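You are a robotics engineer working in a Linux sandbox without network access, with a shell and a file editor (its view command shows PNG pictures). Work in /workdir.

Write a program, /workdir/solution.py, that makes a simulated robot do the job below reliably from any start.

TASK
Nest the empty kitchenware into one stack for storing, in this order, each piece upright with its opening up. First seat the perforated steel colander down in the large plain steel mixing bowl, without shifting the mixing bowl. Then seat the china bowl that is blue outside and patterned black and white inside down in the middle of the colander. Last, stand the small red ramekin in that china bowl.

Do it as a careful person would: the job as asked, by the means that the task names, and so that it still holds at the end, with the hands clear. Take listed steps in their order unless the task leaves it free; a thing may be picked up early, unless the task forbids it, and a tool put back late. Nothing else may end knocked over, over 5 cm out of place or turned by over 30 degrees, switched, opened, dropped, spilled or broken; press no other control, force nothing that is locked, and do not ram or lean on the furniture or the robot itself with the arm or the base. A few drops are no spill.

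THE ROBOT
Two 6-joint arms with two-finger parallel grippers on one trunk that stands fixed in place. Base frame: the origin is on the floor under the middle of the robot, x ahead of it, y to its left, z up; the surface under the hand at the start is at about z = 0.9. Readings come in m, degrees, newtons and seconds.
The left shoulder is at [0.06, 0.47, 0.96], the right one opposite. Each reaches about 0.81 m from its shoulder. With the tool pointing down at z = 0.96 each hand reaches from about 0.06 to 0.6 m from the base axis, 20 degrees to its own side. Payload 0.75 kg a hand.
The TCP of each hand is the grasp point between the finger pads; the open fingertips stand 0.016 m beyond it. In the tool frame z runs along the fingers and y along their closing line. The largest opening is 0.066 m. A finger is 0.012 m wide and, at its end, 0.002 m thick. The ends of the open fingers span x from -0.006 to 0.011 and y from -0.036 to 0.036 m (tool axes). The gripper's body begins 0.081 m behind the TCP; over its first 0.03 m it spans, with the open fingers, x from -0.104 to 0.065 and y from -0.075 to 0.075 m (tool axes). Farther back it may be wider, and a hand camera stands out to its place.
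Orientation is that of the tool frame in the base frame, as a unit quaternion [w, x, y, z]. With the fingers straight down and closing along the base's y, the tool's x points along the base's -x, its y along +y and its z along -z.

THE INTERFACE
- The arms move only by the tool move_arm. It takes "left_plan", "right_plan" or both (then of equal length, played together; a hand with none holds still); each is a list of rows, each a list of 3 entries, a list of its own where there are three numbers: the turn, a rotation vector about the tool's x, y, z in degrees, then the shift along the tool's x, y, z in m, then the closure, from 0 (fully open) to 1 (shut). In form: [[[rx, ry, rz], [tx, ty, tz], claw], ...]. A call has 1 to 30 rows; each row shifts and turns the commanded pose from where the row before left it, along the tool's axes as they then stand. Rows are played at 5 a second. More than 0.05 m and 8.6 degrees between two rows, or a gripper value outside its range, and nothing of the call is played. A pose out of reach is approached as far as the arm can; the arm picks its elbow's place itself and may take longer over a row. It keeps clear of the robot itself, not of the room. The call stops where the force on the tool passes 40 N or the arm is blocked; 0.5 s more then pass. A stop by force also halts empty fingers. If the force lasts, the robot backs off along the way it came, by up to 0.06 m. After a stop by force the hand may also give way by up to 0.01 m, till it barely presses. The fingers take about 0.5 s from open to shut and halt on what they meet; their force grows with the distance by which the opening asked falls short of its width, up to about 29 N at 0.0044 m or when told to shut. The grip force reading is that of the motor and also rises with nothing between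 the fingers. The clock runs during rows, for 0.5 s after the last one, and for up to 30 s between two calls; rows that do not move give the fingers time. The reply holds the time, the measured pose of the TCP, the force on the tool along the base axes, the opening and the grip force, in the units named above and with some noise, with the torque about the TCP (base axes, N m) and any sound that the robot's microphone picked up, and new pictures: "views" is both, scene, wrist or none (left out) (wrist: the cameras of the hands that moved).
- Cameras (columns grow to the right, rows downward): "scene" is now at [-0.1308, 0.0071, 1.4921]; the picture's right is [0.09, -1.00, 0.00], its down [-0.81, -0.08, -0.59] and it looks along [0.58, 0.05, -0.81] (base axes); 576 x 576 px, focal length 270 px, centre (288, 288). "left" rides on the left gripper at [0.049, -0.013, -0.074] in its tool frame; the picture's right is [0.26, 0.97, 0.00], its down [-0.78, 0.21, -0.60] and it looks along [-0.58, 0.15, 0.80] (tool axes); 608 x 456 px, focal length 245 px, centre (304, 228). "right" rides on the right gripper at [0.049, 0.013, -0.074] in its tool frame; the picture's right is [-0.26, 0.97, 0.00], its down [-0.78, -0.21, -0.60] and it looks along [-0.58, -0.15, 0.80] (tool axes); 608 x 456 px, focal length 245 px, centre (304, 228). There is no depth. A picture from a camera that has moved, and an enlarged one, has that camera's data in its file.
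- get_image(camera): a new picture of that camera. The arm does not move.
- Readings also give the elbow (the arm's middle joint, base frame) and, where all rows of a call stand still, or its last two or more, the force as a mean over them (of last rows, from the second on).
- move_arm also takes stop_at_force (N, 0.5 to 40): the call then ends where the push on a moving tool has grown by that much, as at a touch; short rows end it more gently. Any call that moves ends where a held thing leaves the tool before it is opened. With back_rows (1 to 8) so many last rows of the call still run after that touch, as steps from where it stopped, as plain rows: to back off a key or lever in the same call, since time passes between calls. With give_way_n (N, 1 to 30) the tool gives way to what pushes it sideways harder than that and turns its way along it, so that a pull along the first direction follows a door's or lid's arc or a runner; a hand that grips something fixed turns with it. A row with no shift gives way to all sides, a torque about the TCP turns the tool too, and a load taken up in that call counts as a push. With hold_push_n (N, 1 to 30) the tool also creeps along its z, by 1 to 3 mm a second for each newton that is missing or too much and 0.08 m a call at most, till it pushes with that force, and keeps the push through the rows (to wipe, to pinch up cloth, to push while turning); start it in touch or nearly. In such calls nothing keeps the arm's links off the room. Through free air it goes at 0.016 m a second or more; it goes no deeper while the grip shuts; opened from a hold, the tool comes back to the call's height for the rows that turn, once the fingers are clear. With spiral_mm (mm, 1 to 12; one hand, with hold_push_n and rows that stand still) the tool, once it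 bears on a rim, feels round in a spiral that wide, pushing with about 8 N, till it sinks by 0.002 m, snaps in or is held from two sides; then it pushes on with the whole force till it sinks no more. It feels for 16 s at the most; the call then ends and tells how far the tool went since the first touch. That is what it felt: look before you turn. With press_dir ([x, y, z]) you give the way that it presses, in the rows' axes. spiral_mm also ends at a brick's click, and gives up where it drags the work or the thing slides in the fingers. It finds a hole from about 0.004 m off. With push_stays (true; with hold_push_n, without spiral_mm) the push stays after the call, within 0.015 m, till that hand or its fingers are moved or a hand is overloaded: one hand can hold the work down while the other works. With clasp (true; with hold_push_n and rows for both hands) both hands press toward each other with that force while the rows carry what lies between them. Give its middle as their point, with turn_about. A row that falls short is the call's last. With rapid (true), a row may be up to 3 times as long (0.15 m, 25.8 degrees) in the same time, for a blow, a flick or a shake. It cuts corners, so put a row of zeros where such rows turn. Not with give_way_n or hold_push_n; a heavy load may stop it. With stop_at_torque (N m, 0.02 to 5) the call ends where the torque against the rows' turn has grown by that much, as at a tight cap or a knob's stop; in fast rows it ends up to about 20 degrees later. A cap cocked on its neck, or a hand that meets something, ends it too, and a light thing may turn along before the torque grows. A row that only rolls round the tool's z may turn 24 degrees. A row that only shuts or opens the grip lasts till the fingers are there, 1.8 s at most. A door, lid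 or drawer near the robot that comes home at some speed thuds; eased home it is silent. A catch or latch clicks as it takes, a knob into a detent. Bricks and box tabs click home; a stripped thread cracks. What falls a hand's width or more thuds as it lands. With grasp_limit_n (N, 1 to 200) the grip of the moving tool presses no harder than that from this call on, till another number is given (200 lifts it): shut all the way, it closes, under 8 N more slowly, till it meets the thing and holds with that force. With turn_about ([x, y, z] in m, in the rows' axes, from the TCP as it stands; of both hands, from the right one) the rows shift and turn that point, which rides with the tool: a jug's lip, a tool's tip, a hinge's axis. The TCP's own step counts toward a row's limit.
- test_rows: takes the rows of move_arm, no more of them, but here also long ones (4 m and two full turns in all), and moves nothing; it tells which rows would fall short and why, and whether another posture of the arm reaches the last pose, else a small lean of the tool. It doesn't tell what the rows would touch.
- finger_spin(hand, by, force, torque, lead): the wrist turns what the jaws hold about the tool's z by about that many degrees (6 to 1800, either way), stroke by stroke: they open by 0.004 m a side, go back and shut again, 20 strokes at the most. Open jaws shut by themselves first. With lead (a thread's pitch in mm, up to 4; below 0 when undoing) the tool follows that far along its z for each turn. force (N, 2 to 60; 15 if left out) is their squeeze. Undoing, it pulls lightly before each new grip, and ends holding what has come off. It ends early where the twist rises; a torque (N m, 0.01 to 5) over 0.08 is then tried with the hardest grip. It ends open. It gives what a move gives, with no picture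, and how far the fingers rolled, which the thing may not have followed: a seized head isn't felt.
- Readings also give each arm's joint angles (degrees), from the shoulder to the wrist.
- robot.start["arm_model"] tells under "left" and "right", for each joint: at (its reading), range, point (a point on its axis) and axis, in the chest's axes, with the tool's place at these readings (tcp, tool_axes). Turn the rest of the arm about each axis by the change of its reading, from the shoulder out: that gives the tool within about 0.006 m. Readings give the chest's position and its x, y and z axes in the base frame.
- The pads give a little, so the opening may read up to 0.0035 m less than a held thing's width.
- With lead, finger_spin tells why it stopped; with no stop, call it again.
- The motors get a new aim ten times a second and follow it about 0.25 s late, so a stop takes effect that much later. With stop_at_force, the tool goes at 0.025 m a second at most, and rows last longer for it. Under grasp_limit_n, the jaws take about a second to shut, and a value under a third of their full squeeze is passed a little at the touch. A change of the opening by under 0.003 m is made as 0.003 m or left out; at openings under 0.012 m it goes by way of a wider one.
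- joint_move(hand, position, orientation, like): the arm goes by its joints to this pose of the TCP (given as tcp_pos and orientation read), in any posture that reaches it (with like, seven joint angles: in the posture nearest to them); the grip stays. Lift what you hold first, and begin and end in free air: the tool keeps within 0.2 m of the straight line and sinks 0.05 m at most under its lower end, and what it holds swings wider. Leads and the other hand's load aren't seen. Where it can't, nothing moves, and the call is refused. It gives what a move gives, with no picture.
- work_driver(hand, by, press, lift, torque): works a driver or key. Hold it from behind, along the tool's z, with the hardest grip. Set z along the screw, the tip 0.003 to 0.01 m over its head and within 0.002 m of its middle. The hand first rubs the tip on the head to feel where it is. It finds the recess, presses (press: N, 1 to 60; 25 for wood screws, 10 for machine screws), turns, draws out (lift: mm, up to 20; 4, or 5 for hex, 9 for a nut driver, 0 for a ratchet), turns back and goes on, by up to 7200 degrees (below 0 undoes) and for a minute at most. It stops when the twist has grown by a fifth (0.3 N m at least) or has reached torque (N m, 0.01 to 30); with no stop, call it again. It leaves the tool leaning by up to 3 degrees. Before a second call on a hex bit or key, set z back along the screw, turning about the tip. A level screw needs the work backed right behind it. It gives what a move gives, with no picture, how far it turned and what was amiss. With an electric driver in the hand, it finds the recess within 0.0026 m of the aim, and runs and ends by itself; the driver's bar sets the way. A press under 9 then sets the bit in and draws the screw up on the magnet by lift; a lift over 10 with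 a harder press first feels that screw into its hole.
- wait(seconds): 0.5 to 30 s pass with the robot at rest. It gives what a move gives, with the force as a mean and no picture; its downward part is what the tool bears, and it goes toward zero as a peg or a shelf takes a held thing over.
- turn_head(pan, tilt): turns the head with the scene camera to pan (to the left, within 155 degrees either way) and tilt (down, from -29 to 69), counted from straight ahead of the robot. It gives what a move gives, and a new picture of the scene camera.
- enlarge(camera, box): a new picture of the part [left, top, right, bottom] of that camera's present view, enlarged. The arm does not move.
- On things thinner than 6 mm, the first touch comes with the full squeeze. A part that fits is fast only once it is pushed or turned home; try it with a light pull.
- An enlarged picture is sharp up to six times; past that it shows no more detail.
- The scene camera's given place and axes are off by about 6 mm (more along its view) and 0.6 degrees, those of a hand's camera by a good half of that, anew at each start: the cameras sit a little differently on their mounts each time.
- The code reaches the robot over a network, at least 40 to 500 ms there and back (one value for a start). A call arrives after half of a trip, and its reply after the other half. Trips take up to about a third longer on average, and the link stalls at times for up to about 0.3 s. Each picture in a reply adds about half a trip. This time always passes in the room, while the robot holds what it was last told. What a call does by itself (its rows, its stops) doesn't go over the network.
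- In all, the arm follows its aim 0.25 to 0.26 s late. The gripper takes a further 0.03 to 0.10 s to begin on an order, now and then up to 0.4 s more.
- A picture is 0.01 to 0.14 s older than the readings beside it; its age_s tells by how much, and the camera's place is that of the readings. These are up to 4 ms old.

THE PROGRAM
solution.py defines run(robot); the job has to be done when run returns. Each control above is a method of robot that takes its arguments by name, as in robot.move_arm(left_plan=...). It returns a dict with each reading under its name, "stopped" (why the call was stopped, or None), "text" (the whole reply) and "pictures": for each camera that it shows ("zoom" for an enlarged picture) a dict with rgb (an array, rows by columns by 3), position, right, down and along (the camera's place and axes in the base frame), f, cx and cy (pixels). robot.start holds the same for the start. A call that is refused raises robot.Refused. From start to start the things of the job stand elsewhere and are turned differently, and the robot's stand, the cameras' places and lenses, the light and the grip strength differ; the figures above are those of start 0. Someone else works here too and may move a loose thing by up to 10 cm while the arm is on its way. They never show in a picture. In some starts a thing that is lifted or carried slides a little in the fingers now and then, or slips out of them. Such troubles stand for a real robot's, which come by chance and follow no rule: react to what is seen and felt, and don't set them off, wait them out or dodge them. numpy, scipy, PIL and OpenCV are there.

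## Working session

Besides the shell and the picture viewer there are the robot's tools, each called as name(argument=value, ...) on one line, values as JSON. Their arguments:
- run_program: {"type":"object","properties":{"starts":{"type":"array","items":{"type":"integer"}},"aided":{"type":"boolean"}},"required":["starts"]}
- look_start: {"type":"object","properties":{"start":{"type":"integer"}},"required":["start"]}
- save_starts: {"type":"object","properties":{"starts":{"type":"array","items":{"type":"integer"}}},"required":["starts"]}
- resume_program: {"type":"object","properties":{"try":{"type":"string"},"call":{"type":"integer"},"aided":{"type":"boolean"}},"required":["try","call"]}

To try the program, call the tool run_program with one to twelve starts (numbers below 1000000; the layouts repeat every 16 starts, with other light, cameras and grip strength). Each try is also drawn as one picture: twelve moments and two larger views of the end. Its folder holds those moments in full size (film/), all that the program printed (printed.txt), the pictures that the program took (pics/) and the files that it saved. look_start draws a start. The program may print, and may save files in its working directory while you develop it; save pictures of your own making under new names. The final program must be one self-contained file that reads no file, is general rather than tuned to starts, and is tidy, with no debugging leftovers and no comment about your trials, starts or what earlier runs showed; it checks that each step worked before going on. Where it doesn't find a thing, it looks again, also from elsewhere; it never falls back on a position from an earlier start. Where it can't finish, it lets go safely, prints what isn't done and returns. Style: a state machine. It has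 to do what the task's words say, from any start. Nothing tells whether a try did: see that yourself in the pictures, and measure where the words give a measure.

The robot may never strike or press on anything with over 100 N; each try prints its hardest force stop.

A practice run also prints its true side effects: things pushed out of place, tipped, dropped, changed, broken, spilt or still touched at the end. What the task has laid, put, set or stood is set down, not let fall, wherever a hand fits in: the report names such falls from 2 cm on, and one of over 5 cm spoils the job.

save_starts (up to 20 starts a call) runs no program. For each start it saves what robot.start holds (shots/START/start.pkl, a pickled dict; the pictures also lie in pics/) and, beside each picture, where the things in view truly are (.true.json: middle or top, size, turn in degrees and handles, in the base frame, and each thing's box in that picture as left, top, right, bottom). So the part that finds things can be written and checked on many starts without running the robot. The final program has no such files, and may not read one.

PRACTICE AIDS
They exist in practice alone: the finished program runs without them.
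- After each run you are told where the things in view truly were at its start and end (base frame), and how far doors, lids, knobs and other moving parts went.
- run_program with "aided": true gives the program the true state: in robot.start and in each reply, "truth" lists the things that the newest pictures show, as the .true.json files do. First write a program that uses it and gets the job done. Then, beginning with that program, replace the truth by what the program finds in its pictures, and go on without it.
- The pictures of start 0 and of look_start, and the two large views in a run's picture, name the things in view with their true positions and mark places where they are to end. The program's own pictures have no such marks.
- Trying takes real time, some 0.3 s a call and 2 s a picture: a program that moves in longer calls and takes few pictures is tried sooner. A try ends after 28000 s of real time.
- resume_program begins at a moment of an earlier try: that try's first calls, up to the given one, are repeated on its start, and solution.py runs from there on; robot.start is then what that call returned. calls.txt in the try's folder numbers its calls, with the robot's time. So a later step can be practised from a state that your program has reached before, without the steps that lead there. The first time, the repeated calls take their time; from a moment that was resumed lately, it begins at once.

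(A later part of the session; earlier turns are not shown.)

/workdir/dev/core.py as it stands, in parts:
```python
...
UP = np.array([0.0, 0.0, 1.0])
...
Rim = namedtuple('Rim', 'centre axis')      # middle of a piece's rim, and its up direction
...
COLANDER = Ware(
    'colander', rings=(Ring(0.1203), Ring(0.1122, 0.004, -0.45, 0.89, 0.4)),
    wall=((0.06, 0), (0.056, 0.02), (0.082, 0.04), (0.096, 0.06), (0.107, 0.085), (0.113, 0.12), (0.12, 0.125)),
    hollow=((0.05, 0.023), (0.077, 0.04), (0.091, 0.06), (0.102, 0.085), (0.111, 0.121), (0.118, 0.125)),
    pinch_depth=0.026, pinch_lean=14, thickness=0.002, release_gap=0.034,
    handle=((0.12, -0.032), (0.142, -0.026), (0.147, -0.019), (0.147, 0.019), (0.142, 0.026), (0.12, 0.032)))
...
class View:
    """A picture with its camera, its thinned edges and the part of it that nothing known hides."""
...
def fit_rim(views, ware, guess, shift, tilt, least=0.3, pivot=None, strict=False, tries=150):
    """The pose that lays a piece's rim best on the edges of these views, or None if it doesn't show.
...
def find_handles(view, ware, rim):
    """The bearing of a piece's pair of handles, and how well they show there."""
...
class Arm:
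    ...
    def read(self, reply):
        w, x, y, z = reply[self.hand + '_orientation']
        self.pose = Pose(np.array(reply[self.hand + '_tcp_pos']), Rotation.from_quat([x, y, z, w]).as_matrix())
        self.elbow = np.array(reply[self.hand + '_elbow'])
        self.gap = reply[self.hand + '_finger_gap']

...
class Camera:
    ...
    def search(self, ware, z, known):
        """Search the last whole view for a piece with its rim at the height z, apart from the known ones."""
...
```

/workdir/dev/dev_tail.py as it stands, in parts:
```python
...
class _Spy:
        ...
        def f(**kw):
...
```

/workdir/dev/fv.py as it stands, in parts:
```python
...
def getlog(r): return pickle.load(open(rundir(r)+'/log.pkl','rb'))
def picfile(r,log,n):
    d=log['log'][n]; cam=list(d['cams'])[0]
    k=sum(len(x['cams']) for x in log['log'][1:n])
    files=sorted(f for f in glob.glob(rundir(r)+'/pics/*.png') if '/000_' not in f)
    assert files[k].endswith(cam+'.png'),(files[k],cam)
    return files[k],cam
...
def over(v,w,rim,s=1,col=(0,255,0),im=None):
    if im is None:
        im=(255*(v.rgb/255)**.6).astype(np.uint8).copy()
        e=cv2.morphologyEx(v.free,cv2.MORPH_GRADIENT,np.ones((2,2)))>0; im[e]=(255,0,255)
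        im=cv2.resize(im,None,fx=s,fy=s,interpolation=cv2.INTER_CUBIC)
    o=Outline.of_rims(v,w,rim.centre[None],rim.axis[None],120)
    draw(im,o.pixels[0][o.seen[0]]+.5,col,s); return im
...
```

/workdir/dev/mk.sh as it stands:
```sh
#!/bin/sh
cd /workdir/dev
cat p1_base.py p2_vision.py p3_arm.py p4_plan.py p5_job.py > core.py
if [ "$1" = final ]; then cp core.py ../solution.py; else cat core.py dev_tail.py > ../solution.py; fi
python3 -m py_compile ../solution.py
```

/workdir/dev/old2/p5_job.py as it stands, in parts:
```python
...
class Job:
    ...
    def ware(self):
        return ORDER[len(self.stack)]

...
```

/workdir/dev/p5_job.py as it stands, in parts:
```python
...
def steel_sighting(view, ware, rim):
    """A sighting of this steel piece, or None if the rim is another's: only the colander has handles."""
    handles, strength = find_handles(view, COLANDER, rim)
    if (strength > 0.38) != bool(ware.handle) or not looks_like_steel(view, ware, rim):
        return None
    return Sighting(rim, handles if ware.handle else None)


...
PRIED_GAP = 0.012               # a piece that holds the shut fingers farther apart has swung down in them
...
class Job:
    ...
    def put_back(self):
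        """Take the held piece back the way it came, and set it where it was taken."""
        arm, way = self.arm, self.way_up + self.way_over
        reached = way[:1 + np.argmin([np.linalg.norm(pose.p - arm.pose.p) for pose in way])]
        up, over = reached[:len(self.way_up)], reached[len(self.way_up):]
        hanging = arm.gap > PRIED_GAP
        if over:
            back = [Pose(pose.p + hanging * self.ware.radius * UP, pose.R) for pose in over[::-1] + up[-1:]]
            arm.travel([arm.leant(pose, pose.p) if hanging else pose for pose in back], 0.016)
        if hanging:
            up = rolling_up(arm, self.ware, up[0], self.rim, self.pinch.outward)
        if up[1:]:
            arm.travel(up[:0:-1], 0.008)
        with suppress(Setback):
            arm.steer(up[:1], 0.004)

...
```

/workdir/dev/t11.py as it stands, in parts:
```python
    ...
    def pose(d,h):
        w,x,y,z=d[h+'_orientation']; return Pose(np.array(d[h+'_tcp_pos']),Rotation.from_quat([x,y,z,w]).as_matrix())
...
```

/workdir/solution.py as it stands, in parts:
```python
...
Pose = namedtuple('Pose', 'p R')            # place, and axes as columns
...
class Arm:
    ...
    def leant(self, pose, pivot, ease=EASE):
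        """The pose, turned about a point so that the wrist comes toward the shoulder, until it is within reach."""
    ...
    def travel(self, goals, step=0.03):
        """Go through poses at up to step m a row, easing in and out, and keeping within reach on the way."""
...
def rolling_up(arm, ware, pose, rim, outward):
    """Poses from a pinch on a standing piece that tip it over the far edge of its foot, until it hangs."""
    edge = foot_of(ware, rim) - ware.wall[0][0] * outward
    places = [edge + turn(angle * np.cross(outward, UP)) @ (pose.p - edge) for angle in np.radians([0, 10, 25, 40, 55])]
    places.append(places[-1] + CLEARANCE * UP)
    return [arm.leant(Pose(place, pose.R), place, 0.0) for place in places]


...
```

```bash
cd /workdir/runs && grep -n -B7 "no hand reaches" 022_start200/dev.txt | cut -c1-200; python3 - <<'EOF'
import glob,re,numpy as np
T=[];F=[]
for d in sorted(glob.glob('/workdir/runs/0[12]*_start*/dev.txt')):
    L=open(d).read().split('\n')
    for i,l in enumerate(L):
        if 'find_handles' in l:
            s=float(l.split()[-1]); f=[x for x in L[:i] if ' fit ' in x]
            if not f or ' fit col ' not in f[-1]: continue
            m=re.search(r'err=\[(.*?)\]',f[-1])
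            if not m: continue
            e=np.linalg.norm([float(x) for x in m.group(1).split()]); sc=float(re.search(r's=([\d.]+)',f[-1]).group(1))
            st=[x for x in L[:i] if x.startswith('==')][-1].split()[1]
            ok='NO' not in L[i+1]
            (T if e<45 else F).append((s,sc,st,f[-1].split()[3],d.split('/')[-2],ok))
for st in ('locate','inspect','sight_stack'):
    t=sorted(x for x in T if x[2]==st); print(st,len(t),t[:6], 'min fit', sorted(x[1] for x in t)[:6])
print('false',len(F),sorted([x for x in F if x[5]])[::-1][:12])
EOF
```

```text
137-      find_handles 112 0.36
138-   #117 fit col r s=0.47 move=[16.8 -8.6 11.8] axis=[ 3.1 -9.5] err=[ 290.5 -961.2   -9.8] true=[433. 378. 985.] tilt 60
139-      find_handles 12 0.28
140-   #118 r t=118.5 p=[ 406.2 -185.1 1244.9] lag=[-1.3 -6.7  1. ] F=24 gap=66.0 over=-20 
141-   #120 fit col r s=0.50 move=[14.5  5.2 10. ] axis=[10.9  1.5] err=[ 269.6 -244.5  -11.3] true=[433. 378. 985.] tilt 60
142-      find_handles 3 0.41
143-   #121 r t=122.1 p=[ 303.2 -471.2 1156.2] lag=[ 3.3 -1.  -3.8] F=11 gap=66.0 over=-43 
144:colander: no hand reaches it
--
159-   #136 fit col r s=0.53 move=[ 2.2 -5.2  1.4] axis=[-0.2 -4.8] err=[  299.4 -1068.    -20.9] true=[433. 378. 985.] tilt 60
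160-      find_handles 110 0.36
161-   #137 fit col r s=0.46 FAIL move=[17.2 -3.5 11. ] axis=[ 3.6 -9. ] err=[ 290.2 -961.6  -10.6] true=[433. 378. 985.] tilt 60
162-   #138 r t=136.7 p=[ 407.3 -185.3 1247.1] lag=[-0.2 -6.9  3.2] F=24 gap=66.0 over=-20 
163-   #140 fit col r s=0.48 move=[21.4  9.1  6.5] axis=[10.6  1.2] err=[ 276.8 -240.2  -14.9] true=[433. 378. 985.] tilt 60
164-      find_handles 2 0.43
165-   #141 r t=140.3 p=[ 303.8 -473.4 1157.4] lag=[ 3.9 -3.2 -2.6] F=15 gap=66.0 over=-43 
166:colander: no hand reaches it
locate 85 [(0.58, 0.64, 'locate', 's', '025_start222', True), (0.6, 0.75, 'locate', 's', '015_start102', True), (0.64, 0.71, 'locate', 's', '010_start46', True), (0.64, 0.71, 'locate', 's', '011_start46', True), (0.65, 0.69, 'locate', 's', '022_start206', True), (0.65, 0.71, 'locate', 's', '011_start62', True)] min fit [0.61, 0.62, 0.62, 0.62, 0.63, 0.63]
inspect 66 [(0.7, 0.75, 'inspect', 'sr', '011_start46', True), (0.7, 0.78, 'inspect', 'sr', '010_start46', True), (0.72, 0.78, 'inspect', 'sr', '012_start103', True), (0.72, 0.78, 'inspect', 'sr', '012_start104', True), (0.72, 0.79, 'inspect', 'sr', '022_start206', True), (0.73, 0.77, 'inspect', 'sr', '011_start62', True)] min fit [0.69, 0.72, 0.73, 0.73, 0.74, 0.75]
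sight_stack 0 [] min fit []
false 82 [(0.43, 0.48, 'locate', 'r', '022_start200', True), (0.41, 0.5, 'locate', 'r', '022_start200', True), (0.37, 0.55, 'locate', 'r', '022_start200', True), (0.37, 0.5, 'locate', 's', '022_start200', True), (0.37, 0.48, 'locate', 's', '022_start200', True), (0.37, 0.48, 'locate', 'r', '022_start200', True), (0.36, 0.59, 'locate', 'r', '022_start200', True), (0.36, 0.55, 'locate', 'r', '022_start200', True), (0.36, 0.54, 'locate', 'r', '022_start200', True), (0.36, 0.53, 'locate', 'r', '022_start200', True), (0.36, 0.5, 'locate', 's', '022_start200', True), (0.36, 0.48, 'locate', 's', '022_start200', True)]
```

```bash
cd /workdir/dev && cat > t48.py <<'EOF'
from fv import *
for s in range(8):
    r=f'26_{s}'; log=getlog(r); out=[]
    for d in log['log']:
        if d['call']=='get_image':
            t=[x for x in d['truth'] if x['name']=='colander']
            if not t: continue
            fn,cam=picfile(r,log,d['n']); pic=dict(d['cams'][cam]); pic['rgb']=np.asarray(Image.open(fn).convert('RGB'))
            v=View(pic); g=Rim(np.array(t[0]['centre'])+.0625*UP,UP)
            f=fit_rim([v],COLANDER,g,.025,3.6,strict=True,tries=500)
            out.append((cam[0],f and round(float(find_handles(v,COLANDER,f)[1]),2)))
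    print(s,out)
EOF
python3 t48.py; grep -h -A1 "fit mix" ../runs/02[25]*/dev.txt | grep find_handles | awk '{print $3}' | sort | tail -3
```

```text
0 [('l', None), ('l', 0.58), ('r', 0.2), ('r', 0.32)]
1 [('l', 0.35), ('l', 0.62), ('r', 0.42), ('r', 0.49)]
2 [('l', 0.53), ('l', 0.52), ('r', 0.55), ('r', 0.52)]
3 [('l', 0.18), ('l', 0.48), ('r', 0.32), ('r', 0.2)]
4 [('l', 0.64), ('l', 0.46), ('r', 0.28), ('r', 0.41)]
5 [('l', 0.7), ('l', 0.72), ('r', 0.51), ('r', 0.55)]
6 [('l', 0.38), ('l', 0.59), ('r', None), ('r', 0.48)]
7 [('l', 0.73), ('l', 0.72), ('r', 0.42), ('r', 0.69)]
0.18
0.19
0.21
```

```bash
cd /workdir/dev && python3 - <<'EOF'
p='p5_job.py'; s=open(p).read()
s=s.replace("(strength > 0.38)","(strength > 0.46)")
old=s[s.index("        hanging = arm.gap > PRIED_GAP"):s.index("        if up[1:]:\n            arm.travel(up[:0:-1]")]
new='''        back = over[::-1] + up[-1:]
        if up[1:] and arm.gap > PRIED_GAP:      # it hangs lower, and has to be rolled onto its foot
            raised = [Pose(pose.p + self.ware.radius * UP, pose.R) for pose in back]
            back = [arm.leant(pose, pose.p) for pose in raised]
            up = rolling_up(arm, self.ware, up[0], self.rim, self.pinch.outward)
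        if over:
            arm.travel(back, 0.016)
'''
s=s.replace(old,new); open(p,'w').write(s)
EOF
./mk.sh final; awk 'length>120{print FILENAME": "FNR}' ../solution.py; python3 -m pyflakes ../solution.py 2>&1 | head; grep -n "open(\|pickle\|truth\|import" ../solution.py; sed -n '/def put_back/,/def let_go/p' ../solution.py; wc -l ../solution.py
python3 - <<'EOF'
import ast,re,collections
s=open('/workdir/solution.py').read(); t=ast.parse(s)
names=set()
for n in ast.walk(t):
    if isinstance(n,(ast.FunctionDef,ast.ClassDef)): names.add(n.name)
    if isinstance(n,ast.Name) and isinstance(n.ctx,ast.Store): names.add(n.id)
    if isinstance(n,ast.Attribute) and isinstance(n.ctx,ast.Store): names.add(n.attr)
print([n for n in names if len(re.findall(r'\b'+n+r'\b',s))<2])
EOF
```

```text
python3.13: No module named pyflakes
11:from collections import namedtuple
12:from contextlib import suppress
13:from copy import copy
14:from dataclasses import dataclass
15:from itertools import combinations, product
17:import cv2
18:import numpy as np
19:from scipy.spatial.transform import Rotation
    def put_back(self):
        """Take the held piece back the way it came, and set it where it was taken."""
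        arm, way = self.arm, self.way_up + self.way_over
        reached = way[:1 + np.argmin([np.linalg.norm(pose.p - arm.pose.p) for pose in way])]
        up, over = reached[:len(self.way_up)], reached[len(self.way_up):]
        back = over[::-1] + up[-1:]
        if up[1:] and arm.gap > PRIED_GAP:      # it hangs lower, and has to be rolled onto its foot
            raised = [Pose(pose.p + self.ware.radius * UP, pose.R) for pose in back]
            back = [arm.leant(pose, pose.p) for pose in raised]
            up = rolling_up(arm, self.ware, up[0], self.rim, self.pinch.outward)
        if over:
            arm.travel(back, 0.016)
        if up[1:]:
            arm.travel(up[:0:-1], 0.008)
        with suppress(Setback):
            arm.steer(up[:1], 0.004)

    def let_go(self):
1320 ../solution.py
[]
```

run_program(starts=[1012,1013,1014,1015,1016,1017,1018,1019,1020,1021,1022,1023])

```text
start 1012: the program ran to its end; ended at 214 s after 114 calls; force stops 0; side effects: none; picture: runs/027_start1012/film.png
truly, at the start (base frame, m): colander middle [0.424, 0.349, 0.962], turned 7.0 degrees; steel mixing bowl middle [0.37, 0.062, 0.962], turned 178.0 degrees; serving bowl middle [0.34, -0.226, 0.937], turned 39.0 degrees; ramekin middle [0.579, -0.126, 0.923], turned 40.0 degrees; pork rind middle [0.555, -0.375, 0.946], turned -72.0 degrees; pork rind middle [0.581, -0.376, 0.957], turned -104.0 degrees; pork rind middle [0.6, -0.429, 0.95], turned -49.0 degrees; pork rind middle [0.581, -0.385, 0.939], turned -68.0 degrees; pork rind middle [0.587, -0.417, 0.931], turned -36.0 degrees; pork rind middle [0.614, -0.408, 0.941], turned -25.0 degrees; pork rind middle [0.621, -0.393, 0.958], turned 22.0 degrees; pork rind middle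 [0.619, -0.38, 0.941], turned 174.0 degrees; pork rind middle [0.634, -0.428, 0.949], turned -23.0 degrees; large glass bowl middle [0.615, -0.375, 0.938], turned -90.0 degrees; pork rind middle [0.608, -0.317, 0.948], turned -142.0 degrees; corn tortilla middle [0.596, -0.601, 0.906], its own corners [[0.543, -0.548, 0.906], [0.543, -0.654, 0.906], [0.649, -0.654, 0.906], [0.649, -0.548, 0.906]], 100% lying open
truly, at the end (base frame, m): colander middle [0.371, 0.062, 0.974], turned 30.0 degrees; steel mixing bowl middle [0.371, 0.062, 0.962], turned 178.0 degrees; serving bowl middle [0.369, 0.06, 0.971], turned -9.0 degrees; ramekin middle [0.369, 0.059, 0.963], turned 58.0 degrees; pork rind middle [0.581, -0.376, 0.957], turned -104.0 degrees; pork rind middle [0.6, -0.429, 0.95], turned -49.0 degrees; pork rind middle [0.587, -0.417, 0.931], turned -36.0 degrees; hot plate knob middle [0.57, 0.587, 0.942], turned to -90.0 degrees (shut -90.0, open 90.0); pork rind middle [0.621, -0.393, 0.958], turned 22.0 degrees; pork rind middle [0.604, -0.341, 0.945], turned -147.0 degrees; pork rind middle [0.619, -0.38, 0.941], turned 174.0 degrees; pork rind middle [0.634, -0.428, 0.949], turned -23.0 degrees; large glass bowl middle [0.615, -0.375, 0.938], turned -90.0 degrees; pork rind middle [0.608, -0.317, 0.948], turned -142.0 degrees; corn tortilla middle [0.596, -0.601, 0.906], its own corners [[0.543, -0.548, 0.906], [0.543, -0.654, 0.906], [0.649, -0.654, 0.906], [0.649, -0.548, 0.906]], 100% lying open; corn tortilla middle [0.595, -0.614, 0.908], its own corners [[0.521, -0.604, 0.908], [0.585, -0.688, 0.907], [0.67, -0.625, 0.908], [0.605, -0.539, 0.908]], 100% lying open
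truly, parts that move: hot plate knob turns from -90 (shut) to 90 (open) degrees: -90 at the start, -90 to -90 on the way, -90 at the end; left table drawer slides from 0 (shut) to 340 (open) mm: 0 at the start, 0 to 0 on the way, 0 at the end; blender speed dial turns from -60 (shut) to 60 (open) degrees: -60 at the start, -60 to -60 on the way, -60 at the end; middle table drawer slides from 0 (shut) to 340 (open) mm: 0 at the start, 0 to 0 on the way, 0 at the end; blender pulse button slides from 0 (shut) to 3 (open) mm: -0 at the start, -0 to -0 on the way, -0 at the end; right table drawer slides from 0 (shut) to 340 (open) mm: 0 at the start, 0 to 0 on the way, 0 at the end
All pieces are nested.

start 1013: the program ran to its end; ended at 226 s after 167 calls; force stops 0; side effects: mixing bowl tipped; mixing bowl was pushed out of place; picture: runs/027_start1013/film.png
truly, at the start (base frame, m): colander middle [0.41, 0.28, 0.962], turned -90.0 degrees; steel mixing bowl middle [0.4, 0.0, 0.962], turned -90.0 degrees; serving bowl middle [0.326, -0.28, 0.937], turned -119.0 degrees; ramekin middle [0.603, -0.296, 0.923], turned 146.0 degrees; hot plate knob middle [0.57, 0.487, 0.942], turned to -90.0 degrees (shut -90.0, open 90.0); tea towel middle [0.365, 0.811, 0.903], its own corners [[0.265, 0.684, 0.901], [0.271, 0.684, 0.903], [0.27, 0.692, 0.904], [0.267, 0.695, 0.907]], 26% lying open; left table drawer middle [0.449, 0.59, 0.765], slid to 0.0 (shut 0.0, open 0.34); blender pulse button middle [0.603, -0.03, 0.949], slid to -0.0 (shut 0.0, open 0.003); saucepan middle [0.664, 0.598, 1.032], turned 142.0 degrees; blender lid middle [0.695, 0.001, 1.248], turned 89.0 degrees; clear filler cap middle [0.695, 0.002, 1.245], turned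 89.0 degrees; blender jar middle [0.695, -0.011, 1.138], turned 89.0 degrees
truly, at the end (base frame, m): colander middle [0.409, 0.14, 1.004], turned -90.0 degrees; steel mixing bowl middle [0.407, 0.059, 0.983], turned -78.0 degrees; serving bowl middle [0.326, -0.28, 0.937], turned -119.0 degrees; ramekin middle [0.603, -0.296, 0.923], turned 146.0 degrees; pork rind middle [0.555, -0.475, 0.946], turned -73.0 degrees; pork rind middle [0.581, -0.476, 0.957], turned -104.0 degrees; hot plate knob middle [0.57, 0.487, 0.942], turned to -90.0 degrees (shut -90.0, open 90.0); pork rind middle [0.581, -0.485, 0.939], turned -68.0 degrees; pork rind middle [0.586, -0.43, 0.934], turned -150.0 degrees; pork rind middle [0.587, -0.517, 0.931], turned -36.0 degrees; pork rind middle [0.6, -0.529, 0.95], turned -49.0 degrees; pork rind middle [0.604, -0.442, 0.945], turned -147.0 degrees; pork rind middle [0.608, -0.417, 0.948], turned -142.0 degrees; pork rind middle [0.604, -0.465, 0.933], turned -166.0 degrees; pork rind middle [0.621, -0.493, 0.958], turned 22.0 degrees; pork rind middle [0.613, -0.508, 0.941], turned -25.0 degrees
truly, parts that move: hot plate knob turns from -90 (shut) to 90 (open) degrees: -90 at the start, -90 to -90 on the way, -90 at the end; left table drawer slides from 0 (shut) to 340 (open) mm: 0 at the start, 0 to 0 on the way, 0 at the end; blender pulse button slides from 0 (shut) to 3 (open) mm: -0 at the start, -0 to -0 on the way, -0 at the end; blender speed dial turns from -60 (shut) to 60 (open) degrees: -60 at the start, -60 to -60 on the way, -60 at the end; middle table drawer slides from 0 (shut) to 340 (open) mm: 0 at the start, 0 to 0 on the way, 0 at the end; right table drawer slides from 0 (shut) to 340 (open) mm: 0 at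 the start, 0 to 0 on the way, 0 at the end
colander: a move ended early: stopped in row 13 (left hand): the held thing left the tool; the commanded pose is now the measured one
The stack is not where it was.
colander: it is not where it was
colander: no hand reaches it
colander: no hand reaches it
colander: no hand reaches it
colander: no hand reaches it
colander: no hand reaches it
colander: no hand reaches it
Not done: nesting the colander, the china bowl, the ramekin.

start 1014: the program ran to its end; ended at 194 s after 142 calls; force stops 0; side effects: none; picture: runs/027_start1014/film.png
truly, at the start (base frame, m): colander middle [0.41, 0.18, 0.962], turned -90.0 degrees; steel mixing bowl middle [0.4, -0.1, 0.962], turned -90.0 degrees; serving bowl middle [0.368, -0.43, 0.937], turned 78.0 degrees; ramekin middle [0.668, -0.308, 0.923], turned -177.0 degrees; hot plate knob middle [0.57, 0.387, 0.942], turned to -90.0 degrees (shut -90.0, open 90.0); tea towel middle [0.365, 0.711, 0.903], its own corners [[0.265, 0.584, 0.901], [0.271, 0.584, 0.903], [0.27, 0.592, 0.904], [0.267, 0.595, 0.907]], 26% lying open; left table drawer middle [0.449, 0.49, 0.765], slid to 0.0 (shut 0.0, open 0.34); saucepan middle [0.664, 0.498, 1.032], turned 142.0 degrees
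truly, at the end (base frame, m): colander middle [0.4, -0.101, 0.974], turned -76.0 degrees; steel mixing bowl middle [0.401, -0.101, 0.962], turned -89.0 degrees; serving bowl middle [0.395, -0.103, 0.971], turned 24.0 degrees; ramekin middle [0.394, -0.103, 0.962], turned -155.0 degrees; hot plate knob middle [0.57, 0.387, 0.942], turned to -90.0 degrees (shut -90.0, open 90.0); tea towel middle [0.365, 0.711, 0.903], its own corners [[0.265, 0.584, 0.901], [0.271, 0.584, 0.903], [0.27, 0.592, 0.904], [0.267, 0.595, 0.907]], 26% lying open; pork rind middle [0.581, -0.576, 0.957], turned -104.0 degrees; pork rind middle [0.608, -0.517, 0.948], turned -142.0 degrees; pork rind middle [0.604, -0.541, 0.945], turned -147.0 degrees; pork rind middle [0.604, -0.564, 0.933], turned -166.0 degrees; pork rind middle [0.621, -0.593, 0.958], turned 22.0 degrees; pork rind middle [0.6, -0.629, 0.95], turned -49.0 degrees; large glass bowl middle [0.615, -0.575, 0.938], turned -90.0 degrees; pork rind middle [0.619, -0.58, 0.941], turned 174.0 degrees; pork rind middle [0.638, -0.522, 0.939], turned 154.0 degrees; pork rind middle [0.638, -0.554, 0.944], turned 141.0 degrees
truly, parts that move: hot plate knob turns from -90 (shut) to 90 (open) degrees: -90 at the start, -90 to -90 on the way, -90 at the end; left table drawer slides from 0 (shut) to 340 (open) mm: 0 at the start, 0 to 0 on the way, 0 at the end; blender speed dial turns from -60 (shut) to 60 (open) degrees: -60 at the start, -60 to -60 on the way, -60 at the end; blender pulse button slides from 0 (shut) to 3 (open) mm: -0 at the start, -0 to -0 on the way, -0 at the end; middle table drawer slides from 0 (shut) to 340 (open) mm: 0 at the start, 0 to 0 on the way, 0 at the end; right table drawer slides from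 0 (shut) to 340 (open) mm: 0 at the start, 0 to 0 on the way, 0 at the end
china bowl: it is not in the fingers
All pieces are nested.

start 1015: the program ran to its end; ended at 164 s after 120 calls; force stops 0; side effects: none; picture: runs/027_start1015/film.png
truly, at the start (base frame, m): colander middle [0.46, 0.23, 0.962], turned -90.0 degrees; steel mixing bowl middle [0.398, -0.125, 0.962], turned -174.0 degrees; serving bowl middle [0.365, -0.418, 0.937], turned -7.0 degrees; ramekin middle [0.634, -0.264, 0.923], turned 123.0 degrees; hot plate knob middle [0.62, 0.437, 0.942], turned to -90.0 degrees (shut -90.0, open 90.0); tea towel middle [0.415, 0.761, 0.903], its own corners [[0.315, 0.634, 0.901], [0.321, 0.634, 0.903], [0.32, 0.642, 0.904], [0.317, 0.645, 0.907]], 26% lying open; left table drawer middle [0.499, 0.54, 0.765], slid to 0.0 (shut 0.0, open 0.34)
truly, at the end (base frame, m): colander middle [0.399, -0.126, 0.974], turned -79.0 degrees; steel mixing bowl middle [0.398, -0.127, 0.962], turned -173.0 degrees; serving bowl middle [0.403, -0.124, 0.971], turned -63.0 degrees; ramekin middle [0.402, -0.123, 0.962], turned -170.0 degrees; pork rind middle [0.605, -0.525, 0.946], turned -72.0 degrees; pork rind middle [0.631, -0.526, 0.957], turned -104.0 degrees; hot plate knob middle [0.62, 0.437, 0.942], turned to -90.0 degrees (shut -90.0, open 90.0); pork rind middle [0.631, -0.535, 0.939], turned -68.0 degrees; tea towel middle [0.415, 0.761, 0.903], its own corners [[0.315, 0.634, 0.901], [0.321, 0.634, 0.903], [0.32, 0.642, 0.904], [0.317, 0.645, 0.907]], 26% lying open; pork rind middle [0.654, -0.491, 0.945], turned -147.0 degrees; pork rind middle [0.658, -0.467, 0.948], turned -142.0 degrees; pork rind middle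 [0.637, -0.567, 0.931], turned -36.0 degrees; pork rind middle [0.65, -0.579, 0.95], turned -49.0 degrees; pork rind middle [0.654, -0.514, 0.933], turned -166.0 degrees; pork rind middle [0.671, -0.543, 0.958], turned 22.0 degrees; pork rind middle [0.664, -0.558, 0.941], turned -25.0 degrees
truly, parts that move: hot plate knob turns from -90 (shut) to 90 (open) degrees: -90 at the start, -90 to -90 on the way, -90 at the end; left table drawer slides from 0 (shut) to 340 (open) mm: 0 at the start, 0 to 0 on the way, 0 at the end; blender speed dial turns from -60 (shut) to 60 (open) degrees: -60 at the start, -60 to -60 on the way, -60 at the end; blender pulse button slides from 0 (shut) to 3 (open) mm: -0 at the start, -0 to -0 on the way, -0 at the end; middle table drawer slides from 0 (shut) to 340 (open) mm: 0 at the start, 0 to 0 on the way, 0 at the end; right table drawer slides from 0 (shut) to 340 (open) mm: 0 at the start, 0 to 0 on the way, 0 at the end
All pieces are nested.

start 1016: the program ran to its end; ended at 160 s after 116 calls; force stops 0; side effects: none; picture: runs/027_start1016/film.png
truly, at the start (base frame, m): colander middle [0.41, 0.23, 0.962], turned -90.0 degrees; steel mixing bowl middle [0.4, -0.05, 0.962], turned -90.0 degrees; serving bowl middle [0.39, -0.369, 0.937], turned 27.0 degrees; ramekin middle [0.644, -0.27, 0.923], turned 148.0 degrees; pork rind middle [0.555, -0.525, 0.946], turned -72.0 degrees; hot plate knob middle [0.57, 0.437, 0.942], turned to -90.0 degrees (shut -90.0, open 90.0); pork rind middle [0.581, -0.526, 0.957], turned -104.0 degrees; pork rind middle [0.586, -0.48, 0.934], turned -150.0 degrees; pork rind middle [0.581, -0.535, 0.939], turned -68.0 degrees; pork rind middle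 [0.608, -0.467, 0.948], turned -142.0 degrees; pork rind middle [0.604, -0.491, 0.945], turned -147.0 degrees; pork rind middle [0.587, -0.567, 0.931], turned -36.0 degrees; pork rind middle [0.604, -0.514, 0.933], turned -166.0 degrees; pork rind middle [0.6, -0.579, 0.95], turned -49.0 degrees; pork rind middle [0.621, -0.543, 0.958], turned 22.0 degrees; tea towel middle [0.365, 0.761, 0.903], its own corners [[0.265, 0.634, 0.901], [0.271, 0.634, 0.903], [0.27, 0.642, 0.904], [0.267, 0.645, 0.907]], 26% lying open
truly, at the end (base frame, m): colander middle [0.401, -0.051, 0.974], turned -85.0 degrees; steel mixing bowl middle [0.4, -0.051, 0.962], turned -89.0 degrees; serving bowl middle [0.404, -0.047, 0.971], turned -11.0 degrees; ramekin middle [0.403, -0.046, 0.962], turned -137.0 degrees; pork rind middle [0.555, -0.525, 0.946], turned -72.0 degrees; pork rind middle [0.581, -0.526, 0.957], turned -104.0 degrees; hot plate knob middle [0.57, 0.437, 0.942], turned to -90.0 degrees (shut -90.0, open 90.0); pork rind middle [0.586, -0.48, 0.934], turned -150.0 degrees; pork rind middle [0.581, -0.535, 0.939], turned -68.0 degrees; pork rind middle [0.608, -0.467, 0.948], turned -142.0 degrees; pork rind middle [0.604, -0.491, 0.945], turned -147.0 degrees; pork rind middle [0.587, -0.567, 0.931], turned -36.0 degrees; pork rind middle [0.604, -0.514, 0.933], turned -166.0 degrees; pork rind middle [0.6, -0.579, 0.95], turned -49.0 degrees; pork rind middle [0.621, -0.543, 0.958], turned 22.0 degrees; pork rind middle [0.619, -0.53, 0.941], turned 174.0 degrees
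truly, parts that move: hot plate knob turns from -90 (shut) to 90 (open) degrees: -90 at the start, -90 to -90 on the way, -90 at the end; left table drawer slides from 0 (shut) to 340 (open) mm: 0 at the start, 0 to 0 on the way, 0 at the end; blender speed dial turns from -60 (shut) to 60 (open) degrees: -60 at the start, -60 to -60 on the way, -60 at the end; blender pulse button slides from 0 (shut) to 3 (open) mm: -0 at the start, -0 to -0 on the way, -0 at the end; middle table drawer slides from 0 (shut) to 340 (open) mm: 0 at the start, 0 to 0 on the way, 0 at the end
All pieces are nested.

start 1017: the program ran to its end; ended at 156 s after 113 calls; force stops 0; side effects: none; picture: runs/027_start1017/film.png
truly, at the start (base frame, m): colander middle [0.41, 0.28, 0.962], turned -90.0 degrees; steel mixing bowl middle [0.4, 0.0, 0.962], turned -90.0 degrees; serving bowl middle [0.331, -0.352, 0.937], turned -52.0 degrees; ramekin middle [0.652, -0.199, 0.923], turned 77.0 degrees; pork rind middle [0.555, -0.475, 0.946], turned -72.0 degrees; pork rind middle [0.581, -0.476, 0.957], turned -104.0 degrees; hot plate knob middle [0.57, 0.487, 0.942], turned to -90.0 degrees (shut -90.0, open 90.0); pork rind middle [0.567, -0.46, 0.932], turned -95.0 degrees; pork rind middle [0.581, -0.485, 0.939], turned -68.0 degrees; pork rind middle [0.586, -0.43, 0.934], turned -150.0 degrees; pork rind middle [0.587, -0.517, 0.931], turned -36.0 degrees; pork rind middle [0.6, -0.529, 0.95], turned -49.0 degrees; pork rind middle [0.604, -0.441, 0.945], turned -147.0 degrees; pork rind middle [0.608, -0.417, 0.948], turned -142.0 degrees; pork rind middle [0.604, -0.464, 0.933], turned -166.0 degrees; pork rind middle [0.621, -0.493, 0.958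], turned 22.0 degrees
truly, at the end (base frame, m): colander middle [0.403, 0.0, 0.974], turned -81.0 degrees; steel mixing bowl middle [0.403, 0.0, 0.962], turned -91.0 degrees; serving bowl middle [0.407, 0.001, 0.971], turned -101.0 degrees; ramekin middle [0.407, -0.001, 0.962], turned 117.0 degrees; pork rind middle [0.555, -0.475, 0.946], turned -72.0 degrees; pork rind middle [0.581, -0.476, 0.957], turned -104.0 degrees; hot plate knob middle [0.57, 0.487, 0.942], turned to -90.0 degrees (shut -90.0, open 90.0); pork rind middle [0.581, -0.485, 0.939], turned -68.0 degrees; pork rind middle [0.587, -0.517, 0.931], turned -36.0 degrees; pork rind middle [0.6, -0.529, 0.95], turned -49.0 degrees; pork rind middle [0.604, -0.441, 0.945], turned -147.0 degrees; pork rind middle [0.608, -0.417, 0.948], turned -142.0 degrees; pork rind middle [0.621, -0.493, 0.958], turned 22.0 degrees; pork rind middle [0.614, -0.508, 0.941], turned -25.0 degrees; pork rind middle [0.619, -0.48, 0.941], turned 174.0 degrees; large glass bowl middle [0.615, -0.475, 0.938], turned -90.0 degrees
truly, parts that move: hot plate knob turns from -90 (shut) to 90 (open) degrees: -90 at the start, -90 to -90 on the way, -90 at the end; left table drawer slides from 0 (shut) to 340 (open) mm: 0 at the start, 0 to 0 on the way, 0 at the end; blender speed dial turns from -60 (shut) to 60 (open) degrees: -60 at the start, -60 to -60 on the way, -60 at the end; blender pulse button slides from 0 (shut) to 3 (open) mm: -0 at the start, -0 to -0 on the way, -0 at the end; middle table drawer slides from 0 (shut) to 340 (open) mm: 0 at the start, 0 to 0 on the way, 0 at the end; right table drawer slides from 0 (shut) to 340 (open) mm: 0 at the start, 0 to 0 on the way, 0 at the end
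All pieces are nested.

start 1018: the program ran to its end; ended at 278 s after 171 calls; force stops 0; side effects: none; picture: runs/027_start1018/film.png
truly, at the start (base frame, m): colander middle [0.41, 0.23, 0.962], turned -90.0 degrees; steel mixing bowl middle [0.378, -0.082, 0.962], turned 1.0 degrees; serving bowl middle [0.326, -0.382, 0.937], turned 96.0 degrees; ramekin middle [0.643, -0.227, 0.923], turned 154.0 degrees; hot plate knob middle [0.57, 0.437, 0.942], turned to -90.0 degrees (shut -90.0, open 90.0); tea towel middle [0.365, 0.761, 0.903], its own corners [[0.265, 0.634, 0.901], [0.271, 0.634, 0.903], [0.27, 0.642, 0.904], [0.267, 0.645, 0.907]], 26% lying open; blender pulse button middle [0.603, -0.08, 0.949], slid to -0.0 (shut 0.0, open 0.003); blender lid middle [0.695, -0.049, 1.248], turned 89.0 degrees; clear filler cap middle [0.695, -0.048, 1.245], turned 89.0 degrees; blender jar middle [0.695, -0.061, 1.138], turned 89.0 degrees; left table drawer middle [0.449, 0.54, 0.765], slid to 0.0 (shut 0.0, open 0.34); blender speed dial middle [0.599, -0.034, 0.948], turned to -60.0 degrees (shut -60.0, open 60.0); saucepan middle [0.664, 0.548, 1.032], turned 142.0 degrees
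truly, at the end (base frame, m): colander middle [0.378, -0.092, 0.974], turned -147.0 degrees; steel mixing bowl middle [0.378, -0.092, 0.962], turned 11.0 degrees; serving bowl middle [0.381, -0.089, 0.971], turned 104.0 degrees; ramekin middle [0.38, -0.09, 0.963], turned -148.0 degrees; pork rind middle [0.555, -0.525, 0.946], turned -73.0 degrees; pork rind middle [0.581, -0.526, 0.957], turned -104.0 degrees; hot plate knob middle [0.57, 0.437, 0.942], turned to -90.0 degrees (shut -90.0, open 90.0); pork rind middle [0.581, -0.535, 0.939], turned -68.0 degrees; pork rind middle [0.586, -0.48, 0.934], turned -150.0 degrees; pork rind middle [0.608, -0.467, 0.948], turned -142.0 degrees; pork rind middle [0.604, -0.492, 0.945], turned -147.0 degrees; pork rind middle [0.587, -0.567, 0.931], turned -36.0 degrees; pork rind middle [0.604, -0.515, 0.933], turned -166.0 degrees; pork rind middle [0.6, -0.579, 0.95], turned -49.0 degrees; pork rind middle [0.621, -0.543, 0.958], turned 22.0 degrees; pork rind middle [0.613, -0.558, 0.941], turned -25.0 degrees
truly, parts that move: hot plate knob turns from -90 (shut) to 90 (open) degrees: -90 at the start, -90 to -90 on the way, -90 at the end; blender pulse button slides from 0 (shut) to 3 (open) mm: -0 at the start, -0 to -0 on the way, -0 at the end; left table drawer slides from 0 (shut) to 340 (open) mm: 0 at the start, 0 to 0 on the way, 0 at the end; blender speed dial turns from -60 (shut) to 60 (open) degrees: -60 at the start, -60 to -60 on the way, -60 at the end; middle table drawer slides from 0 (shut) to 340 (open) mm: 0 at the start, 0 to 0 on the way, 0 at the end; right table drawer slides from 0 (shut) to 340 (open) mm: 0 at the start, 0 to 0 on the way, 0 at the end
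colander: a move ended early: stopped in row 12 (left hand): the held thing left the tool; the commanded pose is now the measured one
china bowl: a move ended early: stopped in row 11 (right hand): the held thing left the tool; the commanded pose is now the measured one
All pieces are nested.

start 1019: the program ran to its end; ended at 166 s after 117 calls; force stops 0; side effects: none; picture: runs/027_start1019/film.png
truly, at the start (base frame, m): colander middle [0.41, 0.28, 0.962], turned -90.0 degrees; steel mixing bowl middle [0.4, 0.0, 0.962], turned -90.0 degrees; serving bowl middle [0.362, -0.327, 0.937], turned 75.0 degrees; ramekin middle [0.614, -0.273, 0.923], turned -94.0 degrees; hot plate knob middle [0.57, 0.487, 0.942], turned to -90.0 degrees (shut -90.0, open 90.0); tea towel middle [0.365, 0.811, 0.903], its own corners [[0.265, 0.684, 0.901], [0.271, 0.684, 0.903], [0.27, 0.692, 0.904], [0.267, 0.695, 0.907]], 26% lying open; left table drawer middle [0.449, 0.59, 0.765], slid to 0.0 (shut 0.0, open 0.34); saucepan middle [0.664, 0.598, 1.032], turned 142.0 degrees; blender lid middle [0.695, 0.001, 1.248], turned 89.0 degrees; clear filler cap middle [0.695, 0.002, 1.245], turned 89.0 degrees
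truly, at the end (base frame, m): colander middle [0.401, -0.003, 0.974], turned -84.0 degrees; steel mixing bowl middle [0.401, -0.003, 0.962], turned -88.0 degrees; serving bowl middle [0.401, 0.001, 0.971], turned 44.0 degrees; ramekin middle [0.4, 0.0, 0.963], turned -57.0 degrees; pork rind middle [0.555, -0.475, 0.946], turned -73.0 degrees; pork rind middle [0.581, -0.476, 0.957], turned -104.0 degrees; hot plate knob middle [0.57, 0.487, 0.942], turned to -90.0 degrees (shut -90.0, open 90.0); pork rind middle [0.581, -0.485, 0.939], turned -68.0 degrees; pork rind middle [0.587, -0.517, 0.931], turned -36.0 degrees; pork rind middle [0.6, -0.529, 0.95], turned -49.0 degrees; pork rind middle [0.604, -0.442, 0.945], turned -147.0 degrees; pork rind middle [0.608, -0.417, 0.948], turned -142.0 degrees; pork rind middle [0.621, -0.493, 0.958], turned 22.0 degrees; pork rind middle [0.613, -0.508, 0.941], turned -25.0 degrees; pork rind middle [0.619, -0.48, 0.941], turned 174.0 degrees; large glass bowl middle [0.615, -0.475, 0.938], turned -90.0 degrees
truly, parts that move: hot plate knob turns from -90 (shut) to 90 (open) degrees: -90 at the start, -90 to -90 on the way, -90 at the end; left table drawer slides from 0 (shut) to 340 (open) mm: 0 at the start, 0 to 0 on the way, 0 at the end; blender speed dial turns from -60 (shut) to 60 (open) degrees: -60 at the start, -60 to -60 on the way, -60 at the end; blender pulse button slides from 0 (shut) to 3 (open) mm: -0 at the start, -0 to -0 on the way, -0 at the end; middle table drawer slides from 0 (shut) to 340 (open) mm: 0 at the start, 0 to 0 on the way, 0 at the end; right table drawer slides from 0 (shut) to 340 (open) mm: 0 at the start, 0 to 0 on the way, 0 at the end
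All pieces are nested.

start 1020: the program ran to its end; ended at 220 s after 152 calls; force stops 0; side effects: none; picture: runs/027_start1020/film.png
truly, at the start (base frame, m): colander middle [0.46, 0.28, 0.962], turned -90.0 degrees; steel mixing bowl middle [0.45, 0.0, 0.962], turned -90.0 degrees; serving bowl middle [0.448, -0.295, 0.937], turned -179.0 degrees; ramekin middle [0.696, -0.283, 0.923], turned 78.0 degrees; pork rind middle [0.605, -0.475, 0.946], turned -72.0 degrees; hot plate knob middle [0.62, 0.487, 0.942], turned to -90.0 degrees (shut -90.0, open 90.0); pork rind middle [0.631, -0.476, 0.957], turned -104.0 degrees; pork rind middle [0.631, -0.485, 0.939], turned -68.0 degrees; pork rind middle [0.636, -0.43, 0.934], turned -150.0 degrees; pork rind middle [0.637, -0.517, 0.931], turned -36.0 degrees; pork rind middle [0.65, -0.529, 0.95], turned -49.0 degrees; pork rind middle [0.654, -0.441, 0.945], turned -147.0 degrees; pork rind middle [0.658, -0.417, 0.948], turned -142.0 degrees; pork rind middle [0.654, -0.464, 0.933], turned -166.0 degrees; pork rind middle [0.671, -0.493, 0.958], turned 22.0 degrees; pork rind middle [0.664, -0.508, 0.941], turned -25.0 degrees
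truly, at the end (base frame, m): colander middle [0.451, 0.001, 0.974], turned -136.0 degrees; steel mixing bowl middle [0.451, 0.001, 0.962], turned -90.0 degrees; serving bowl middle [0.454, 0.005, 0.971], turned 154.0 degrees; ramekin middle [0.455, 0.004, 0.963], turned 154.0 degrees; pork rind middle [0.605, -0.475, 0.946], turned -72.0 degrees; pork rind middle [0.631, -0.476, 0.957], turned -104.0 degrees; hot plate knob middle [0.62, 0.487, 0.942], turned to -90.0 degrees (shut -90.0, open 90.0); pork rind middle [0.631, -0.485, 0.939], turned -68.0 degrees; pork rind middle [0.637, -0.517, 0.931], turned -36.0 degrees; pork rind middle [0.65, -0.529, 0.95], turned -49.0 degrees; pork rind middle [0.654, -0.441, 0.945], turned -147.0 degrees; pork rind middle [0.658, -0.417, 0.948], turned -142.0 degrees; pork rind middle [0.671, -0.493, 0.958], turned 22.0 degrees; pork rind middle [0.664, -0.508, 0.941], turned -25.0 degrees; pork rind middle [0.669, -0.48, 0.941], turned 174.0 degrees; large glass bowl middle [0.665, -0.475, 0.938], turned -90.0 degrees
truly, parts that move: hot plate knob turns from -90 (shut) to 90 (open) degrees: -90 at the start, -90 to -90 on the way, -90 at the end; left table drawer slides from 0 (shut) to 340 (open) mm: 0 at the start, 0 to 0 on the way, 0 at the end; blender speed dial turns from -60 (shut) to 60 (open) degrees: -60 at the start, -60 to -60 on the way, -60 at the end; blender pulse button slides from 0 (shut) to 3 (open) mm: -0 at the start, -0 to -0 on the way, -0 at the end; middle table drawer slides from 0 (shut) to 340 (open) mm: 0 at the start, 0 to 0 on the way, 0 at the end
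colander: a move ended early: stopped in row 13 (left hand): the held thing left the tool; the commanded pose is now the measured one
china bowl: a move ended early: stopped in row 11 (right hand): the held thing left the tool; the commanded pose is now the measured one
All pieces are nested.

start 1021: the program ran to its end; ended at 210 s after 126 calls; force stops 0; side effects: none; picture: runs/027_start1021/film.png
truly, at the start (base frame, m): colander middle [0.41, 0.28, 0.962], turned -90.0 degrees; steel mixing bowl middle [0.4, 0.0, 0.962], turned -90.0 degrees; serving bowl middle [0.379, -0.328, 0.937], turned 103.0 degrees; ramekin middle [0.568, -0.256, 0.923], turned -26.0 degrees; pork rind middle [0.555, -0.475, 0.946], turned -72.0 degrees; pork rind middle [0.581, -0.476, 0.957], turned -104.0 degrees; hot plate knob middle [0.57, 0.487, 0.942], turned to -90.0 degrees (shut -90.0, open 90.0); pork rind middle [0.581, -0.485, 0.939], turned -68.0 degrees; pork rind middle [0.586, -0.43, 0.934], turned -150.0 degrees; pork rind middle [0.587, -0.517, 0.931], turned -36.0 degrees; pork rind middle [0.6, -0.529, 0.95], turned -49.0 degrees; pork rind middle [0.604, -0.441, 0.945], turned -147.0 degrees; pork rind middle [0.608, -0.417, 0.948], turned -142.0 degrees; pork rind middle [0.604, -0.464, 0.933], turned -166.0 degrees; pork rind middle [0.621, -0.493, 0.958], turned 22.0 degrees; pork rind middle [0.614, -0.508, 0.941], turned -25.0 degrees
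truly, at the end (base frame, m): colander middle [0.401, 0.0, 0.974], turned -80.0 degrees; steel mixing bowl middle [0.4, -0.001, 0.962], turned -90.0 degrees; serving bowl middle [0.405, 0.003, 0.971], turned 67.0 degrees; ramekin middle [0.405, 0.003, 0.962], turned 5.0 degrees; pork rind middle [0.555, -0.475, 0.946], turned -72.0 degrees; pork rind middle [0.581, -0.476, 0.957], turned -104.0 degrees; hot plate knob middle [0.57, 0.487, 0.942], turned to -90.0 degrees (shut -90.0, open 90.0); pork rind middle [0.581, -0.485, 0.939], turned -68.0 degrees; pork rind middle [0.587, -0.517, 0.931], turned -36.0 degrees; pork rind middle [0.6, -0.529, 0.95], turned -49.0 degrees; pork rind middle [0.604, -0.441, 0.945], turned -147.0 degrees; pork rind middle [0.604, -0.464, 0.933], turned -166.0 degrees; pork rind middle [0.621, -0.493, 0.958], turned 22.0 degrees; pork rind middle [0.614, -0.508, 0.941], turned -25.0 degrees; pork rind middle [0.619, -0.48, 0.941], turned 174.0 degrees; large glass bowl middle [0.615, -0.475, 0.938], turned -90.0 degrees
truly, parts that move: hot plate knob turns from -90 (shut) to 90 (open) degrees: -90 at the start, -90 to -90 on the way, -90 at the end; left table drawer slides from 0 (shut) to 340 (open) mm: 0 at the start, 0 to 0 on the way, 0 at the end; blender speed dial turns from -60 (shut) to 60 (open) degrees: -60 at the start, -60 to -60 on the way, -60 at the end; blender pulse button slides from 0 (shut) to 3 (open) mm: -0 at the start, -0 to -0 on the way, -0 at the end; middle table drawer slides from 0 (shut) to 340 (open) mm: 0 at the start, 0 to 0 on the way, 0 at the end; right table drawer slides from 0 (shut) to 340 (open) mm: 0 at the start, 0 to 0 on the way, 0 at the end
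china bowl: it is not where it was
All pieces are nested.

start 1022: the program ran to its end; ended at 288 s after 183 calls; force stops 0; side effects: ramekin was let fall 2 cm into its place; picture: runs/027_start1022/film.png
truly, at the start (base frame, m): colander middle [0.51, 0.28, 0.962], turned -90.0 degrees; steel mixing bowl middle [0.5, 0.0, 0.962], turned -90.0 degrees; serving bowl middle [0.444, -0.284, 0.937], turned 2.0 degrees; ramekin middle [0.647, -0.232, 0.923], turned -31.0 degrees; hot plate knob middle [0.67, 0.487, 0.942], turned to -90.0 degrees (shut -90.0, open 90.0); pork rind middle [0.681, -0.476, 0.957], turned -104.0 degrees; pork rind middle [0.681, -0.485, 0.939], turned -68.0 degrees
truly, at the end (base frame, m): colander middle [0.501, -0.003, 0.974], turned -62.0 degrees; steel mixing bowl middle [0.501, -0.003, 0.962], turned -87.0 degrees; serving bowl middle [0.504, 0.0, 0.971], turned -80.0 degrees; ramekin middle [0.505, 0.0, 0.963], turned 8.0 degrees; pork rind middle [0.681, -0.476, 0.957], turned -104.0 degrees; hot plate knob middle [0.67, 0.487, 0.942], turned to -90.0 degrees (shut -90.0, open 90.0); pork rind middle [0.681, -0.485, 0.939], turned -68.0 degrees
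truly, parts that move: hot plate knob turns from -90 (shut) to 90 (open) degrees: -90 at the start, -90 to -90 on the way, -90 at the end; left table drawer slides from 0 (shut) to 340 (open) mm: 0 at the start, 0 to 0 on the way, 0 at the end; blender speed dial turns from -60 (shut) to 60 (open) degrees: -60 at the start, -60 to -60 on the way, -60 at the end; blender pulse button slides from 0 (shut) to 3 (open) mm: -0 at the start, -0 to -0 on the way, -0 at the end; middle table drawer slides from 0 (shut) to 340 (open) mm: 0 at the start, 0 to 0 on the way, 0 at the end; right table drawer slides from 0 (shut) to 340 (open) mm: 0 at the start, 0 to 0 on the way, 0 at the end
colander: it is not where it was
colander: a move ended early: stopped in row 11 (left hand): the held thing left the tool; the commanded pose is now the measured one
china bowl: it is not where it was
china bowl: a move ended early: stopped in row 14 (right hand): the held thing left the tool; the commanded pose is now the measured one
All pieces are nested.

start 1023: the program ran to its end; ended at 207 s after 150 calls; force stops 0; side effects: none; picture: runs/027_start1023/film.png
truly, at the start (base frame, m): colander middle [0.41, 0.23, 0.962], turned -90.0 degrees; steel mixing bowl middle [0.4, -0.05, 0.962], turned -90.0 degrees; serving bowl middle [0.298, -0.351, 0.937], turned -89.0 degrees; ramekin middle [0.528, -0.313, 0.923], turned 131.0 degrees; hot plate knob middle [0.57, 0.437, 0.942], turned to -90.0 degrees (shut -90.0, open 90.0); tea towel middle [0.365, 0.761, 0.903], its own corners [[0.265, 0.634, 0.901], [0.271, 0.634, 0.903], [0.27, 0.642, 0.904], [0.267, 0.645, 0.907]], 26% lying open; left table drawer middle [0.449, 0.54, 0.765], slid to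 0.0 (shut 0.0, open 0.34); saucepan middle [0.664, 0.548, 1.032], turned 142.0 degrees
truly, at the end (base frame, m): colander middle [0.401, -0.052, 0.974], turned -9.0 degrees; steel mixing bowl middle [0.401, -0.052, 0.962], turned -90.0 degrees; serving bowl middle [0.399, -0.057, 0.971], turned -89.0 degrees; ramekin middle [0.399, -0.057, 0.962], turned 175.0 degrees; pork rind middle [0.555, -0.525, 0.946], turned -72.0 degrees; pork rind middle [0.581, -0.526, 0.957], turned -104.0 degrees; hot plate knob middle [0.57, 0.437, 0.942], turned to -90.0 degrees (shut -90.0, open 90.0); pork rind middle [0.581, -0.535, 0.939], turned -68.0 degrees; pork rind middle [0.604, -0.491, 0.945], turned -147.0 degrees; pork rind middle [0.587, -0.567, 0.931], turned -36.0 degrees; pork rind middle [0.6, -0.579, 0.95], turned -49.0 degrees; pork rind middle [0.604, -0.514, 0.933], turned -166.0 degrees; pork rind middle [0.621, -0.543, 0.958], turned 22.0 degrees; pork rind middle [0.614, -0.558, 0.941], turned -25.0 degrees; pork rind middle [0.619, -0.53, 0.941], turned 174.0 degrees; large glass bowl middle [0.615, -0.525, 0.938], turned -90.0 degrees
truly, parts that move: hot plate knob turns from -90 (shut) to 90 (open) degrees: -90 at the start, -90 to -90 on the way, -90 at the end; left table drawer slides from 0 (shut) to 340 (open) mm: 0 at the start, 0 to 0 on the way, 0 at the end; blender speed dial turns from -60 (shut) to 60 (open) degrees: -60 at the start, -60 to -60 on the way, -60 at the end; blender pulse button slides from 0 (shut) to 3 (open) mm: -0 at the start, -0 to -0 on the way, -0 at the end; middle table drawer slides from 0 (shut) to 340 (open) mm: 0 at the start, 0 to 0 on the way, 0 at the end; right table drawer slides from 0 (shut) to 340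 (open) mm: 0 at the start, 0 to 0 on the way, 0 at the end
colander: a move ended early: stopped in row 9 (left hand): the held thing left the tool; the commanded pose is now the measured one
china bowl: it is not where it was
All pieces are nested.
```

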